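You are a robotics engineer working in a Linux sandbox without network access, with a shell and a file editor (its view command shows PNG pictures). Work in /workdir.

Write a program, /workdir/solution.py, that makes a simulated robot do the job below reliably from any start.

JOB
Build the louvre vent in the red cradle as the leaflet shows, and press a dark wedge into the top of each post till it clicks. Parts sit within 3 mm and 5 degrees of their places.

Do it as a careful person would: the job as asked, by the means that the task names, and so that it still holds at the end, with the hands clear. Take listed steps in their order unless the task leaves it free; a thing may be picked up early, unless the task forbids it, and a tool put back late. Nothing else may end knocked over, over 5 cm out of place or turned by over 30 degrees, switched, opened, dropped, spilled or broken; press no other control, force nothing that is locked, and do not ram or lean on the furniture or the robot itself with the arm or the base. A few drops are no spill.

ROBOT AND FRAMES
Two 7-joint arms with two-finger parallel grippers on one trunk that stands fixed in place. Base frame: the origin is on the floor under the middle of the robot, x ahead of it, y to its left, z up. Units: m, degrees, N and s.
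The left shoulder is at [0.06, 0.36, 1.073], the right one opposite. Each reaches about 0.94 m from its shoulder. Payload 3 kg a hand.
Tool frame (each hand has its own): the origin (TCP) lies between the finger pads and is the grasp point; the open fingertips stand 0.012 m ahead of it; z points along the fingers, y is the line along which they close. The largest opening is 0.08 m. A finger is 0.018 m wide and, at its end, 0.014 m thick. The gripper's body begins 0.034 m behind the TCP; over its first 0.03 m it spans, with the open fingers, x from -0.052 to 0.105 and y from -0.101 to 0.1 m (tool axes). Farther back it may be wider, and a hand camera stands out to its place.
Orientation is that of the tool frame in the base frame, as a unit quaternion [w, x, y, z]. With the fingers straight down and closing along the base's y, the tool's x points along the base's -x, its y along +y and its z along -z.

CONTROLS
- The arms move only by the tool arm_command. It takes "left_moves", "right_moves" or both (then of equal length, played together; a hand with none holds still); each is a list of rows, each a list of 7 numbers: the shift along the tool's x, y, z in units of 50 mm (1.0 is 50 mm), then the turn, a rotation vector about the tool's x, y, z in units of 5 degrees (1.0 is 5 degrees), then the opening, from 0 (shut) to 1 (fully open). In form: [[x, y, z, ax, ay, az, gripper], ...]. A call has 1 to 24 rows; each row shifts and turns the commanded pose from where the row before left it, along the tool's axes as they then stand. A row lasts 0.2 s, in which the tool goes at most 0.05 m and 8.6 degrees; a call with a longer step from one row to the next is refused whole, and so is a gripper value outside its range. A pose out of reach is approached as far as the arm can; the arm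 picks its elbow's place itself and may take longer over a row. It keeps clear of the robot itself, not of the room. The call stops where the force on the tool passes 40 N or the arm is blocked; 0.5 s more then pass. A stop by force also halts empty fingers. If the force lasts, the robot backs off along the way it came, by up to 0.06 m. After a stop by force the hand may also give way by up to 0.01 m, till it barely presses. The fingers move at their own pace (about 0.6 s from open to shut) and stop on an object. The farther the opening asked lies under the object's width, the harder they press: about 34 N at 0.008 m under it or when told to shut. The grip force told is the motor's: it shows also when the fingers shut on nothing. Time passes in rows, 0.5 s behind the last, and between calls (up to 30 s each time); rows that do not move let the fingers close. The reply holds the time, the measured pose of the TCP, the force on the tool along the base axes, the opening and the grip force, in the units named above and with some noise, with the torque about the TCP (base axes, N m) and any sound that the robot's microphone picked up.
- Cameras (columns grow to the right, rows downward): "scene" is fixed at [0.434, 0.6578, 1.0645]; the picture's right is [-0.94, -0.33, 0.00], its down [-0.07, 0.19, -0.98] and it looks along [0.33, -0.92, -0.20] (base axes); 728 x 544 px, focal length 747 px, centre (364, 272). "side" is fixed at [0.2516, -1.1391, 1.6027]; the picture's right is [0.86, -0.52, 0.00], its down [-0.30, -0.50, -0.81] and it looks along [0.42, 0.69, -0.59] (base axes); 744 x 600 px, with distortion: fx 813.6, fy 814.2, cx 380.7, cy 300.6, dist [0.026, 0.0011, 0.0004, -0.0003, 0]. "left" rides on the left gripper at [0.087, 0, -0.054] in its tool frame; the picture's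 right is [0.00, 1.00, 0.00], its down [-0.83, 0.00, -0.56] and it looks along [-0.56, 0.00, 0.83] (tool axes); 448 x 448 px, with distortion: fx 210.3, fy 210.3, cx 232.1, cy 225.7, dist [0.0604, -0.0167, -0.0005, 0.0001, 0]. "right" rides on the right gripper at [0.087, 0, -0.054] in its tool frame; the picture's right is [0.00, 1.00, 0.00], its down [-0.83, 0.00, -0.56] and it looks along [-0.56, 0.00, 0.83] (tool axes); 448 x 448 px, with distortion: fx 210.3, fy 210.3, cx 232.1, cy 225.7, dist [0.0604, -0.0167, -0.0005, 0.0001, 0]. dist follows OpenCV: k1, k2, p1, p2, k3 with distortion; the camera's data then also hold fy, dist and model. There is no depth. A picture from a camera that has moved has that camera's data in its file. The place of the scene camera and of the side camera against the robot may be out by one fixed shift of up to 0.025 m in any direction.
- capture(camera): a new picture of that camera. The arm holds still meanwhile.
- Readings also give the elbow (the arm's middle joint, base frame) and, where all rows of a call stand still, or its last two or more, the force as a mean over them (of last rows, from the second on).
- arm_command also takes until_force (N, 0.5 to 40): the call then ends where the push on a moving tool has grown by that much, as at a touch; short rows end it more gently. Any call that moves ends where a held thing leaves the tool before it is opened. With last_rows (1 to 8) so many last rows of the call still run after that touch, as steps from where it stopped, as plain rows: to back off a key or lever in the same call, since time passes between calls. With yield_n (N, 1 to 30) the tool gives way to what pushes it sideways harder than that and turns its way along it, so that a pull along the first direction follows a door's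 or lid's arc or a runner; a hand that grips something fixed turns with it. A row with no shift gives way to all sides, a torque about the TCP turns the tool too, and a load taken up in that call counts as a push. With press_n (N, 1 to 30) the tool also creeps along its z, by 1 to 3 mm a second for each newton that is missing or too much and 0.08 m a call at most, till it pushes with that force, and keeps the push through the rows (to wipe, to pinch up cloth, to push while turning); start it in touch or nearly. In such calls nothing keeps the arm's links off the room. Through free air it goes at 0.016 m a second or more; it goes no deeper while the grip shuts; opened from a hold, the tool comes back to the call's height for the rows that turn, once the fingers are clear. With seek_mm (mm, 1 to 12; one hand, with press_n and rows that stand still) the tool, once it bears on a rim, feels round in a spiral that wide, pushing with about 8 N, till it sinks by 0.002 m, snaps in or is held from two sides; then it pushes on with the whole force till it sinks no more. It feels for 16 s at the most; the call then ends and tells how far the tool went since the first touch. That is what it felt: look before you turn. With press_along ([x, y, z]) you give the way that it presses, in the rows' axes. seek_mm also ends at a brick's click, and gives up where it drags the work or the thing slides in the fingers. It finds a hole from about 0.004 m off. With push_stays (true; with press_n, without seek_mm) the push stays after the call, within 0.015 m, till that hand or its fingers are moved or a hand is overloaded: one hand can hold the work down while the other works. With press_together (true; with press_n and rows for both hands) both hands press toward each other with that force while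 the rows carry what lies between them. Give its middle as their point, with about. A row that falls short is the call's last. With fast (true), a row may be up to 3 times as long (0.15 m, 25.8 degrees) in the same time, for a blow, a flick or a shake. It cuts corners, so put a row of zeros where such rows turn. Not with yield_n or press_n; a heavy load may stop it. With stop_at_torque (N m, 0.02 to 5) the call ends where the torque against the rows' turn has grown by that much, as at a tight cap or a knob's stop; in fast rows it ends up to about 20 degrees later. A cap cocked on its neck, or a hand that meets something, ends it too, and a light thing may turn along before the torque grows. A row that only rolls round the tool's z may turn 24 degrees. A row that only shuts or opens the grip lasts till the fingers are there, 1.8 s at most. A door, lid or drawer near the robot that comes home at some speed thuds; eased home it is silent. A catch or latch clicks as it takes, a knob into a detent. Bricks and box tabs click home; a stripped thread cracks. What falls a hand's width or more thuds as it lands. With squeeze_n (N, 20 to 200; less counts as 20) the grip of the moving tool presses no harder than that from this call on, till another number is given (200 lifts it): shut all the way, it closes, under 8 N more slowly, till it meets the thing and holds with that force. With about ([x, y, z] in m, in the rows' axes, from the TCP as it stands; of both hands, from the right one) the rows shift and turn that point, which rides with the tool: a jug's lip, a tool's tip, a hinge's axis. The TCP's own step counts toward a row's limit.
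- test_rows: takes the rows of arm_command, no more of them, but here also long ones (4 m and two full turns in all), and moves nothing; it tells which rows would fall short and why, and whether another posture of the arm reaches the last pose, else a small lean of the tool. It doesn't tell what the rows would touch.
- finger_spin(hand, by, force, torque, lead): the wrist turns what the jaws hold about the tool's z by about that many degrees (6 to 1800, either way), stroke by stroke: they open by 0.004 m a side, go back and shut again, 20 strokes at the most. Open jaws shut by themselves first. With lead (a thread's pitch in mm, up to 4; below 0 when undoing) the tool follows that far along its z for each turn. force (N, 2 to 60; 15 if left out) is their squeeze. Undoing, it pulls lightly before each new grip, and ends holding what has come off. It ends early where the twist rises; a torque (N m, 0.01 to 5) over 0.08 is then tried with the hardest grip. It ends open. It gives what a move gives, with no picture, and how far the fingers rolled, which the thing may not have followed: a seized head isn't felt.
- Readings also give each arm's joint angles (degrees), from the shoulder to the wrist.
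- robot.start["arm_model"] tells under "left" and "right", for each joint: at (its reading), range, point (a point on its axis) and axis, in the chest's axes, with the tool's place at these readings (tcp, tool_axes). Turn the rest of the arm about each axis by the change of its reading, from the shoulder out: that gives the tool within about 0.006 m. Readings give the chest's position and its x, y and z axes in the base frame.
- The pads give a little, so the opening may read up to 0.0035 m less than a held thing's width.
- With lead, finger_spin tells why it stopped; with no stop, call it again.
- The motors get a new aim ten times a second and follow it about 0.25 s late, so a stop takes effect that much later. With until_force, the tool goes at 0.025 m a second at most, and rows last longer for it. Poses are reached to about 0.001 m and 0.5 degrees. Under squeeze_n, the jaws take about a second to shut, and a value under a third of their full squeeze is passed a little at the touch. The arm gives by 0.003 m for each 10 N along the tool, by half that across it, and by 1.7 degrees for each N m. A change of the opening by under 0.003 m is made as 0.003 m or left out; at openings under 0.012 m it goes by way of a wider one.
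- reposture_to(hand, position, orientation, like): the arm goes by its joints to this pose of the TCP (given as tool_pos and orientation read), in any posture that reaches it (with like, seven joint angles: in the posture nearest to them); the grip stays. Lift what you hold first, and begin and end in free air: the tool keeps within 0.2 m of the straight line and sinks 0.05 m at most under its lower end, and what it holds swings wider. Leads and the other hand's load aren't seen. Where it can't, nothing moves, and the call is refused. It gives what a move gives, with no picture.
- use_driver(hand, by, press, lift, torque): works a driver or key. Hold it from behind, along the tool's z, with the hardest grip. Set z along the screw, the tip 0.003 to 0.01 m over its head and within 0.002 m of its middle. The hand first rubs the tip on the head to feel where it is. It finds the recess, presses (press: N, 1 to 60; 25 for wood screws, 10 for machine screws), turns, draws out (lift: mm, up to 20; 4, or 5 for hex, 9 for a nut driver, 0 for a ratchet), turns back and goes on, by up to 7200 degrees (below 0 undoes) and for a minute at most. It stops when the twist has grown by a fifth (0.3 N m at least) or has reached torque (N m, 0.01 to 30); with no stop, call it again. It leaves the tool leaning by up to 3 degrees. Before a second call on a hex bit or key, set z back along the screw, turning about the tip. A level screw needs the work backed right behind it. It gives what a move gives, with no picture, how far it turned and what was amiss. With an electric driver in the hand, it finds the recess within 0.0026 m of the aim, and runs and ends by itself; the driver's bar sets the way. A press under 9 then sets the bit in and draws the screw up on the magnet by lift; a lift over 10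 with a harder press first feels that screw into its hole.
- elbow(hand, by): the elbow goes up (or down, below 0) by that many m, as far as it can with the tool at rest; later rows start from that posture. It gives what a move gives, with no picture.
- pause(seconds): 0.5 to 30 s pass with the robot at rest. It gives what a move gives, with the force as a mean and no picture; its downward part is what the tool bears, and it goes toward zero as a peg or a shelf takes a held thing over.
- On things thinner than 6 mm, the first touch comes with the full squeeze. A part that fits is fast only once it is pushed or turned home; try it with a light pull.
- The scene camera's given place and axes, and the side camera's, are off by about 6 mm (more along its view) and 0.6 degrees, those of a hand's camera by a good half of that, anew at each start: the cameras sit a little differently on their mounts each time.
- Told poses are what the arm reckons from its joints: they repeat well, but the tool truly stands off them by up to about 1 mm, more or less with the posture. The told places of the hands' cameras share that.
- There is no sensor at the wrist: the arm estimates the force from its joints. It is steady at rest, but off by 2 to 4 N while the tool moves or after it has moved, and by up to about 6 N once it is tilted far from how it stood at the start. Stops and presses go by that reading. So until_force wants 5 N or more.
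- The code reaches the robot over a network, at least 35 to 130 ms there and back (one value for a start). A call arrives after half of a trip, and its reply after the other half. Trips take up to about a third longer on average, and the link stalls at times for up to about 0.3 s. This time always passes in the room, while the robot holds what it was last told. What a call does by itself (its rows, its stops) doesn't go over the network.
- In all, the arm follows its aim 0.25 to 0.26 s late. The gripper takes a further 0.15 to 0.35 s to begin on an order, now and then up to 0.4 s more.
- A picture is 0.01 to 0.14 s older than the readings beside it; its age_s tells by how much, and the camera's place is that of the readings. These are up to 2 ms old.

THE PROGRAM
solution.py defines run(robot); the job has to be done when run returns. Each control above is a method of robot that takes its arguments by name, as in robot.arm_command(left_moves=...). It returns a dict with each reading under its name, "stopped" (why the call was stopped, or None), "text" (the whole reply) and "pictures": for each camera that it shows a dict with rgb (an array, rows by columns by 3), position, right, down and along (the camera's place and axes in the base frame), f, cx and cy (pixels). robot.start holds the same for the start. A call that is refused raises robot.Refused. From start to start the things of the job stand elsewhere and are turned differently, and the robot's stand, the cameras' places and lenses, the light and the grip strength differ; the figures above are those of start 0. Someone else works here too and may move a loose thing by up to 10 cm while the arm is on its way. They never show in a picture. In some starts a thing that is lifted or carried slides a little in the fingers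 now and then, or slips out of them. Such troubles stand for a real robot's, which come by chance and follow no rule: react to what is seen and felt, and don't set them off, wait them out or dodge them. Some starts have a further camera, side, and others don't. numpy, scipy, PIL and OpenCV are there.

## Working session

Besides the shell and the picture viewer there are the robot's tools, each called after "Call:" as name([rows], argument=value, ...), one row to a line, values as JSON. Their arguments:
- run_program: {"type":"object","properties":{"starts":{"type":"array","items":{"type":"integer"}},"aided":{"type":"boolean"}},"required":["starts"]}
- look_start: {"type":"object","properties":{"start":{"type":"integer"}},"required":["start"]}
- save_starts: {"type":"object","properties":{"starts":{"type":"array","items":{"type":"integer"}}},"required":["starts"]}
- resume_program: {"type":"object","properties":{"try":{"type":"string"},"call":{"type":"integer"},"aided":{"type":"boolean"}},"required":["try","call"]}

Start 0 reads:
t: 0.0
left_tool_pos: [0.5347, 0.2422, 1.0119]
left_orientation: [0.0, 0.0, 1.0, 0.0]
left_wrist_force: [0.0, 0.0, 0.0]
left_wrist_torque: [0.0, 0.0, 0.0]
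left_opening: 0.08
left_gripper_force: 0.1
left_joint angles: [7.5, -5.8, 6.4, 134.6, 0.8, 51.1, 13.2]
left_elbow: [0.1081, 0.344, 1.3959]
right_tool_pos: [0.49, -0.2499, 1.0073]
right_orientation: [-0.001, 0.002, 1.0, 0.0]
right_wrist_force: [0.0, 0.0, 0.0]
right_wrist_torque: [0.0, 0.0, 0.0]
right_opening: 0.08
right_gripper_force: 0.1
right_joint angles: [7.6, -13.0, 6.8, 143.1, 2.0, 49.8, 13.0]
right_elbow: [0.067, -0.3491, 1.3989]
chest position: [0.0, -0.0002, 1.073]
chest axes: [[1.0, -0.0004, 0.0], [0.0004, 1.0, 0.0], [0.0, 0.0, 1.0]]
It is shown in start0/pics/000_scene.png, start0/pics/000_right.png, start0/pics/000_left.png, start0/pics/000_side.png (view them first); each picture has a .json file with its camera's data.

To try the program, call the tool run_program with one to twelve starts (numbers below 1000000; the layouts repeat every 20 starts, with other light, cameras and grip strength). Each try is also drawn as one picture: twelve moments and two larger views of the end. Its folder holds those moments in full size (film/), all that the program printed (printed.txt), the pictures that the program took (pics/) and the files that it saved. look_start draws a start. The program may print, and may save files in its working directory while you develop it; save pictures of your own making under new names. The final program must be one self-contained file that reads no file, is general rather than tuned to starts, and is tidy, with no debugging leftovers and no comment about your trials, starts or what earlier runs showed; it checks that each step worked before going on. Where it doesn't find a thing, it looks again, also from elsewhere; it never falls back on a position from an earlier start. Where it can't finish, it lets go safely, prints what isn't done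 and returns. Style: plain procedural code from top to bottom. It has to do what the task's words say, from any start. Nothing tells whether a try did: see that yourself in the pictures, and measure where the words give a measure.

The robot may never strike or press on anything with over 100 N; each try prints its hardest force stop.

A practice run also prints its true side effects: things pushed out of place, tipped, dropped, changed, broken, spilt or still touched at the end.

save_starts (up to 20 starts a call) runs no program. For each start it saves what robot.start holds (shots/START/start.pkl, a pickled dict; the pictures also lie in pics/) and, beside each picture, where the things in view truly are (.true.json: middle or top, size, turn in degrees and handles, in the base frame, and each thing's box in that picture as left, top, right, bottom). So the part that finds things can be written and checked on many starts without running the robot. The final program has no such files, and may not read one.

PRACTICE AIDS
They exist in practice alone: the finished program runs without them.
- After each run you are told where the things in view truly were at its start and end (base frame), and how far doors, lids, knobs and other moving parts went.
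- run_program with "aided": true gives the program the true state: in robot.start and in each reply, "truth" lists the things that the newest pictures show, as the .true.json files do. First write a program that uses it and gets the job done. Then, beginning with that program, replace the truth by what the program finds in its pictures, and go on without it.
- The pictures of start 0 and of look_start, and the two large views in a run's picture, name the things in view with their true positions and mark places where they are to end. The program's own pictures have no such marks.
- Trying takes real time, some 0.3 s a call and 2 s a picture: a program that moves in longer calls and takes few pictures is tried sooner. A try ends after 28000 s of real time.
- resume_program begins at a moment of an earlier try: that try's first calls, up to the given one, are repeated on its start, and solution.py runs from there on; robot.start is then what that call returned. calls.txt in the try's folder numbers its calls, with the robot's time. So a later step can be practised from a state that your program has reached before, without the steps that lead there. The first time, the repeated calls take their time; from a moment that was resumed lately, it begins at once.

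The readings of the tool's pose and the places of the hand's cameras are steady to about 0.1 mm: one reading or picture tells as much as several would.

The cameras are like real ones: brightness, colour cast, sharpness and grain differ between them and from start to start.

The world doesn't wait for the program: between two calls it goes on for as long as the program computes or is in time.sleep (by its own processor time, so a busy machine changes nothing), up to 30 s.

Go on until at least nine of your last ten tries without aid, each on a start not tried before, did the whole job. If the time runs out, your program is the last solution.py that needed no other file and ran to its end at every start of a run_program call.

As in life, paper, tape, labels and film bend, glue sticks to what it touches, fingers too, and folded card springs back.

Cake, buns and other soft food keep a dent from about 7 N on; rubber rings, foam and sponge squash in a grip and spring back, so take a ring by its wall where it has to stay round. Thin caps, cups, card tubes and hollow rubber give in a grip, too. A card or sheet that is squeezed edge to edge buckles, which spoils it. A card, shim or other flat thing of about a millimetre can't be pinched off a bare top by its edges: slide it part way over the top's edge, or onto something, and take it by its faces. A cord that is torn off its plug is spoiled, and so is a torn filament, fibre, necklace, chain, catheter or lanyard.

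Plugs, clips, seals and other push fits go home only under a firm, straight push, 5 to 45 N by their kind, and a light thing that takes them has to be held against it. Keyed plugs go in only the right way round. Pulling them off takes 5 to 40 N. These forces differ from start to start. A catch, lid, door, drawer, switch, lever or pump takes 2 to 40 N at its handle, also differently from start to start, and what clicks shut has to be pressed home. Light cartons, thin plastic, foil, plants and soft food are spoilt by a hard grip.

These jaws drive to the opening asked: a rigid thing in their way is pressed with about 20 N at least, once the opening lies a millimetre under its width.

```bash
cd /workdir; ls -laR . | head -60; cat start0/pics/*.json; nproc; free -g; python3 -V
```

```text
.:
total 16
drwxr-xr-x  4 agent agent 4096 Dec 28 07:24 .
drwxr-xr-x 22 root  root  4096 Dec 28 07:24 ..
drwxr-xr-x  2 agent agent 4096 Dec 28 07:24 pics
drwxr-xr-x  3 agent agent 4096 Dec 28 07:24 start0

./pics:
total 8
drwxr-xr-x 2 agent agent 4096 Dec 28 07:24 .
drwxr-xr-x 4 agent agent 4096 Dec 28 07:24 ..

./start0:
total 12
drwxr-xr-x 3 agent agent 4096 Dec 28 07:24 .
drwxr-xr-x 4 agent agent 4096 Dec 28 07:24 ..
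drwxr-xr-x 2 agent agent 4096 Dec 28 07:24 pics

./start0/pics:
total 1752
drwxr-xr-x 2 agent agent   4096 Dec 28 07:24 .
drwxr-xr-x 3 agent agent   4096 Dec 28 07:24 ..
-rw-r--r-- 1 agent agent    274 Jan  1  1970 000_left.json
-rw-r--r-- 1 agent agent 269607 Jan  1  1970 000_left.png
-rw-r--r-- 1 agent agent    275 Jan  1  1970 000_right.json
-rw-r--r-- 1 agent agent 258295 Jan  1  1970 000_right.png
-rw-r--r-- 1 agent agent    195 Jan  1  1970 000_scene.json
-rw-r--r-- 1 agent agent 576446 Jan  1  1970 000_scene.png
-rw-r--r-- 1 agent agent    276 Jan  1  1970 000_side.json
-rw-r--r-- 1 agent agent 658053 Jan  1  1970 000_side.png
{"position": [0.4476, 0.2423, 1.0654], "right": [0.0003, 1.0, 0.0009], "down": [0.8268, -0.0007, 0.5624], "along": [0.5624, 0.0005, -0.8268], "f": 210.3, "cx": 232.1, "cy": 225.7, "fy": 210.3, "dist": [0.0604, -0.0167, -0.0005, 0.0001, 0], "model": "radial", "age_s": 0.114}{"position": [0.4039, -0.2498, 1.0612], "right": [0.0022, 1.0, 0.0008], "down": [0.8275, -0.0023, 0.5615], "along": [0.5615, -0.0006, -0.8275], "f": 210.3, "cx": 232.1, "cy": 225.7, "fy": 210.3, "dist": [0.0604, -0.0167, -0.0005, 0.0001, 0], "model": "radial", "age_s": 0.12}{"position": [0.434, 0.6578, 1.0645], "right": [-0.9429, -0.333, 0.0], "down": [-0.0664, 0.188, -0.9799], "along": [0.3263, -0.924, -0.1994], "f": 747.3, "cx": 364.0, "cy": 272.0, "age_s": 0.115}{"position": [0.2516, -1.1391, 1.6027], "right": [0.8551, -0.5185, 0.0], "down": [-0.3035, -0.5006, -0.8107], "along": [0.4203, 0.6932, -0.5854], "f": 813.6, "cx": 380.7, "cy": 300.6, "fy": 814.2, "dist": [0.026, 0.0011, 0.0004, -0.0003, 0], "model": "radial", "age_s": 0.139}2
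               total        used        free      shared  buff/cache   available
Mem:               3           0           3           0           0           3
Swap:              0           0           0
Python 3.13.15
```

View /workdir/start0/pics/000_scene.png

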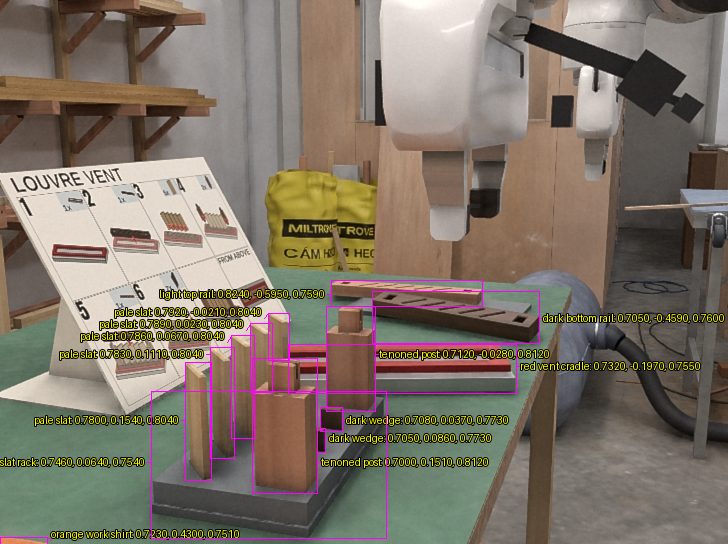

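View /workdir/start0/pics/000_right.png

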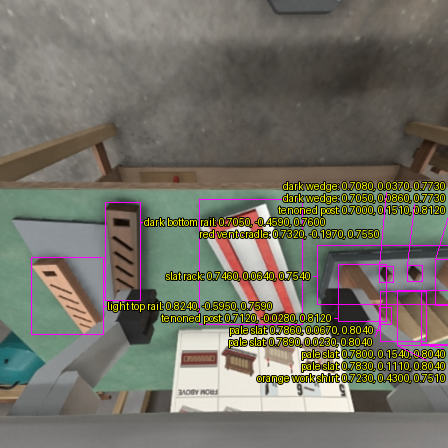

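View /workdir/start0/pics/000_left.png

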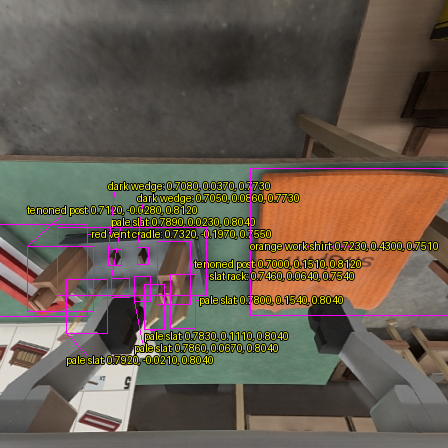

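View /workdir/start0/pics/000_side.png

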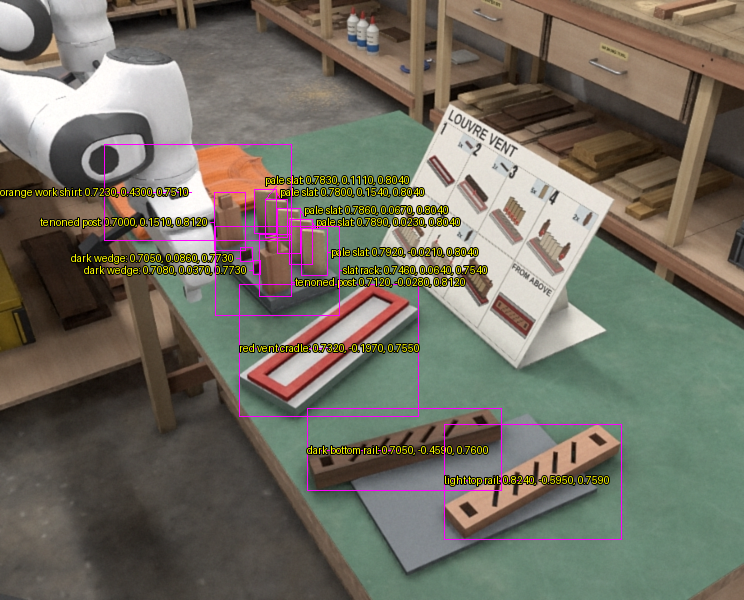

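Call:
save_starts(starts=[0,1,2,3,4,5,6,7,8,9,10,11,12,13,14,15,16,17,18,19])

```text
shots/0: start.pkl, pics/000_scene.true.json, pics/000_right.true.json, pics/000_left.true.json, pics/000_side.true.json
shots/1: start.pkl, pics/000_scene.true.json, pics/000_right.true.json, pics/000_left.true.json, pics/000_side.true.json
shots/2: start.pkl, pics/000_scene.true.json, pics/000_right.true.json, pics/000_left.true.json, pics/000_side.true.json
shots/3: start.pkl, pics/000_scene.true.json, pics/000_right.true.json, pics/000_left.true.json, pics/000_side.true.json
shots/4: start.pkl, pics/000_scene.true.json, pics/000_right.true.json, pics/000_left.true.json, pics/000_side.true.json
shots/5: start.pkl, pics/000_scene.true.json, pics/000_right.true.json, pics/000_left.true.json, pics/000_side.true.json
shots/6: start.pkl, pics/000_scene.true.json, pics/000_right.true.json, pics/000_left.true.json, pics/000_side.true.json
shots/7: start.pkl, pics/000_scene.true.json, pics/000_right.true.json, pics/000_left.true.json, pics/000_side.true.json
shots/8: start.pkl, pics/000_scene.true.json, pics/000_right.true.json, pics/000_left.true.json, pics/000_side.true.json
shots/9: start.pkl, pics/000_scene.true.json, pics/000_right.true.json, pics/000_left.true.json, pics/000_side.true.json
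shots/10: start.pkl, pics/000_scene.true.json, pics/000_right.true.json, pics/000_left.true.json, pics/000_side.true.json
shots/11: start.pkl, pics/000_scene.true.json, pics/000_right.true.json, pics/000_left.true.json, pics/000_side.true.json
shots/12: start.pkl, pics/000_scene.true.json, pics/000_right.true.json, pics/000_left.true.json, pics/000_side.true.json
shots/13: start.pkl, pics/000_scene.true.json, pics/000_right.true.json, pics/000_left.true.json, pics/000_side.true.json
shots/14: start.pkl, pics/000_scene.true.json, pics/000_right.true.json, pics/000_left.true.json, pics/000_side.true.json
shots/15: start.pkl, pics/000_scene.true.json, pics/000_right.true.json, pics/000_left.true.json, pics/000_side.true.json
shots/16: start.pkl, pics/000_scene.true.json, pics/000_right.true.json, pics/000_left.true.json, pics/000_side.true.json
shots/17: start.pkl, pics/000_scene.true.json, pics/000_right.true.json, pics/000_left.true.json, pics/000_side.true.json
shots/18: start.pkl, pics/000_scene.true.json, pics/000_right.true.json, pics/000_left.true.json, pics/000_side.true.json
shots/19: start.pkl, pics/000_scene.true.json, pics/000_right.true.json, pics/000_left.true.json, pics/000_side.true.json
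```

```bash
cd /workdir; ls shots/0 shots/0/pics; cat shots/0/pics/000_side.true.json; echo; python3 -c "
import pickle
s=pickle.load(open('shots/0/start.pkl','rb'))
for k,v in s.items():
    if k=='pictures':
        for c,p in v.items(): print(c,{a:(b if a!='rgb' else b.shape) for a,b in p.items()})
    else: print(k,repr(v))
"; pip list 2>/dev/null
```

```text
shots/0:
pics
start.pkl

shots/0/pics:
000_left.json
000_left.png
000_left.true.json
000_right.json
000_right.png
000_right.true.json
000_scene.json
000_scene.png
000_scene.true.json
000_side.json
000_side.png
000_side.true.json
{"time_s": 0.0, "things": [{"name": "red vent cradle", "centre": [0.732, -0.197, 0.755], "size": [0.31, 0.12, 0.03], "yaw": -159.0, "tilt": 0, "foot_top_z": [0.74, 0.77], "box": [239, 284, 418, 416]}, {"name": "dark bottom rail", "centre": [0.705, -0.459, 0.76], "size": [0.27, 0.044, 0.026], "yaw": -13.0, "tilt": 10, "foot_top_z": [0.74, 0.78], "box": [307, 408, 501, 490]}, {"name": "light top rail", "centre": [0.824, -0.595, 0.759], "size": [0.27, 0.044, 0.02], "yaw": -178.0, "tilt": 0, "foot_top_z": [0.749, 0.769], "box": [444, 424, 621, 539]}, {"name": "pale slat", "centre": [0.78, 0.154, 0.804], "size": [0.04, 0.006, 0.11], "yaw": -41.0, "tilt": 0, "foot_top_z": [0.749, 0.859], "box": [254, 189, 276, 233]}, {"name": "pale slat", "centre": [0.783, 0.111, 0.804], "size": [0.04, 0.006, 0.11], "yaw": -41.0, "tilt": 0, "foot_top_z": [0.749, 0.859], "box": [265, 199, 287, 237]}, {"name": "pale slat", "centre": [0.786, 0.067, 0.804], "size": [0.04, 0.006, 0.11], "yaw": -41.0, "tilt": 0, "foot_top_z": [0.749, 0.859], "box": [277, 208, 300, 253]}, {"name": "pale slat", "centre": [0.789, 0.023, 0.804], "size": [0.04, 0.006, 0.11], "yaw": -41.0, "tilt": 0, "foot_top_z": [0.749, 0.859], "box":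 [289, 219, 312, 264]}, {"name": "pale slat", "centre": [0.792, -0.021, 0.804], "size": [0.04, 0.006, 0.11], "yaw": -41.0, "tilt": 0, "foot_top_z": [0.749, 0.859], "box": [301, 228, 327, 275]}, {"name": "tenoned post", "centre": [0.7, 0.151, 0.812], "size": [0.026, 0.044, 0.121], "yaw": -86.0, "tilt": 0, "foot_top_z": [0.752, 0.873], "box": [214, 192, 245, 250]}, {"name": "tenoned post", "centre": [0.712, -0.028, 0.812], "size": [0.026, 0.044, 0.121], "yaw": -86.0, "tilt": 0, "foot_top_z": [0.752, 0.873], "box": [259, 234, 291, 296]}, {"name": "dark wedge", "centre": [0.705, 0.086, 0.773], "size": [0.007, 0.02, 0.032], "yaw": -86.0, "tilt": 0, "foot_top_z": [0.757, 0.789], "box": [240, 247, 252, 261]}, {"name": "dark wedge", "centre": [0.708, 0.037, 0.773], "size": [0.007, 0.02, 0.032], "yaw": -86.0, "tilt": 0, "foot_top_z": [0.757, 0.789], "box": [253, 260, 260, 274]}, {"name": "orange work shirt", "centre": [0.723, 0.43, 0.751], "corners": [[0.564, 0.292, 0.747], [0.887, 0.289, 0.752], [0.885, 0.572, 0.75], [0.566, 0.567, 0.766]], "top_z": 0.773, "own_corners": [[0.88, 0.475, 0.748], [0.881, 0.383, 0.75], [0.778, 0.33, 0.75], [0.778, 0.53, 0.75]], "lies_open": 0.29, "neck": [0.906, 0.43, 0.742], "box": [104, 144, 291, 240]}, {"name": "slat rack", "centre": [0.746, 0.064, 0.754], "size": [0.24, 0.14, 0.029], "yaw": -86.0, "tilt": 0, "foot_top_z": [0.74, 0.769], "box": [215, 226, 339, 315]}]}
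stopped None
text 't: 0.0\nleft_tool_pos: [0.5347, 0.2422, 1.0119]\nleft_orientation: [0.0, 0.0, 1.0, 0.0]\nleft_wrist_force: [0.0, 0.0, 0.0]\nleft_wrist_torque: [0.0, 0.0, 0.0]\nleft_opening: 0.08\nleft_gripper_force: 0.1\nleft_joint angles: [7.5, -5.8, 6.4, 134.6, 0.8, 51.1, 13.2]\nleft_elbow: [0.1081, 0.344, 1.3959]\nright_tool_pos: [0.49, -0.2499, 1.0073]\nright_orientation: [-0.001, 0.002, 1.0, 0.0]\nright_wrist_force: [0.0, 0.0, 0.0]\nright_wrist_torque: [0.0, 0.0, 0.0]\nright_opening: 0.08\nright_gripper_force: 0.1\nright_joint angles: [7.6, -13.0, 6.8, 143.1, 2.0, 49.8, 13.0]\nright_elbow: [0.067, -0.3491, 1.3989]\nchest position: [0.0, -0.0002, 1.073]\nchest axes: [[1.0, -0.0004, 0.0], [0.0004, 1.0, 0.0], [0.0, 0.0, 1.0]]'
t 0.0
left_tool_pos [0.5347, 0.2422, 1.0119]
left_orientation [0.0, 0.0, 1.0, 0.0]
left_wrist_force [0.0, 0.0, 0.0]
left_wrist_torque [0.0, 0.0, 0.0]
left_opening 0.08
left_gripper_force 0.1
left_joint angles [7.5, -5.8, 6.4, 134.6, 0.8, 51.1, 13.2]
left_elbow [0.1081, 0.344, 1.3959]
right_tool_pos [0.49, -0.2499, 1.0073]
right_orientation [-0.001, 0.002, 1.0, 0.0]
right_wrist_force [0.0, 0.0, 0.0]
right_wrist_torque [0.0, 0.0, 0.0]
right_opening 0.08
right_gripper_force 0.1
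right_joint angles [7.6, -13.0, 6.8, 143.1, 2.0, 49.8, 13.0]
right_elbow [0.067, -0.3491, 1.3989]
chest position [0.0, -0.0002, 1.073]
chest axes [[1.0, -0.0004, 0.0], [0.0004, 1.0, 0.0], [0.0, 0.0, 1.0]]
scene {'position': array([0.434 , 0.6578, 1.0645]), 'right': array([-0.9429, -0.333 ,  0.    ]), 'down': array([-0.0664,  0.188 , -0.9799]), 'along': array([ 0.3263, -0.924 , -0.1994]), 'f': 747.3, 'cx': 364.0, 'cy': 272.0, 'age_s': 0.115, 'rgb': (544, 728, 3)}
right {'position': array([ 0.4039, -0.2498,  1.0612]), 'right': array([2.2e-03, 1.0e+00, 8.0e-04]), 'down': array([ 0.8275, -0.0023,  0.5615]), 'along': array([ 5.615e-01, -6.000e-04, -8.275e-01]), 'f': 210.3, 'cx': 232.1, 'cy': 225.7, 'fy': 210.3, 'dist': array([ 0.0604, -0.0167, -0.0005,  0.0001,  0.    ]), 'model': 'radial', 'age_s': 0.12, 'rgb': (448, 448, 3)}
left {'position': array([0.4476, 0.2423, 1.0654]), 'right': array([3.e-04, 1.e+00, 9.e-04]), 'down': array([ 8.268e-01, -7.000e-04,  5.624e-01]), 'along': array([ 5.624e-01,  5.000e-04, -8.268e-01]), 'f': 210.3, 'cx': 232.1, 'cy': 225.7, 'fy': 210.3, 'dist': array([ 0.0604, -0.0167, -0.0005,  0.0001,  0.    ]), 'model': 'radial', 'age_s': 0.114, 'rgb': (448, 448, 3)}
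side {'position': array([ 0.2516, -1.1391,  1.6027]), 'right': array([ 0.8551, -0.5185,  0.    ]), 'down': array([-0.3035, -0.5006, -0.8107]), 'along': array([ 0.4203,  0.6932, -0.5854]), 'f': 813.6, 'cx': 380.7, 'cy': 300.6, 'fy': 814.2, 'dist': array([ 0.026 ,  0.0011,  0.0004, -0.0003,  0.    ]), 'model': 'radial', 'age_s': 0.139, 'rgb': (600, 744, 3)}
arm_model {'left': {'at': [7.46, -5.81, 6.37, 134.63, 0.84, 51.14, 13.24], 'range': [[-164.0, 164.0], [-99.0, 99.0], [-164.0, 164.0], [6.0, 174.0], [-164.0, 164.0], [-33.0, 179.0], [-209.0, 119.0]], 'point': [[0.06, 0.36, 0.0], [0.06, 0.36, 0.0], [0.0283, 0.3642, 0.3144], [0.108, 0.3445, 0.3227], [0.4491, 0.2628, 0.146], [0.4491, 0.2628, 0.146], [0.5347, 0.2425, 0.039]], 'axis': [[0.0, 0.0, -1.0], [0.1299, 0.9915, 0.0], [0.1004, -0.0132, -0.9949], [0.2385, 0.9711, 0.0112], [-0.7579, 0.1789, 0.6273], [0.2295, 0.9733, -0.0002], [0.0, 0.0002, 1.0]], 'slides': [False, False, False, False, False, False, False], 'tcp': [0.5348, 0.2425, -0.061], 'tool_axes': [[-1.0, 0.0004, 0.0], [0.0004, 1.0, -0.0002], [0.0, -0.0002, -1.0]]}, 'right': {'at': [7.56, -12.96, 6.76, 143.11, 2.0, 49.85, 12.99], 'range': [[-164.0, 164.0], [-99.0, 99.0], [-164.0, 164.0], [6.0, 174.0], [-164.0, 164.0], [-33.0, 179.0], [-209.0, 119.0]], 'point': [[0.06, -0.36, 0.0], [0.06, -0.36, 0.0], [-0.0103, -0.3693, 0.3079], [0.0676, -0.3492, 0.3263], [0.4047, -0.2692, 0.1413], [0.4047, -0.2692, 0.1413], [0.4904, -0.2497, 0.0342]], 'axis': [[0.0, 0.0, 1.0], [-0.1315, 0.9913, 0.0], [-0.2224, -0.0295, 0.9745], [-0.2444, 0.9693, -0.0264], [0.7444, 0.1701, -0.6457], [-0.2226, 0.9749, 0.0002], [-0.0011, -0.0001, -1.0]], 'slides': [False, False, False, False, False, False, False], 'tcp': [0.4903, -0.2497, -0.0658], 'tool_axes': [[-1.0, 0.0023, 0.0011], [0.0023, 1.0, -0.0001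], [-0.0011, -0.0001, -1.0]]}}
```

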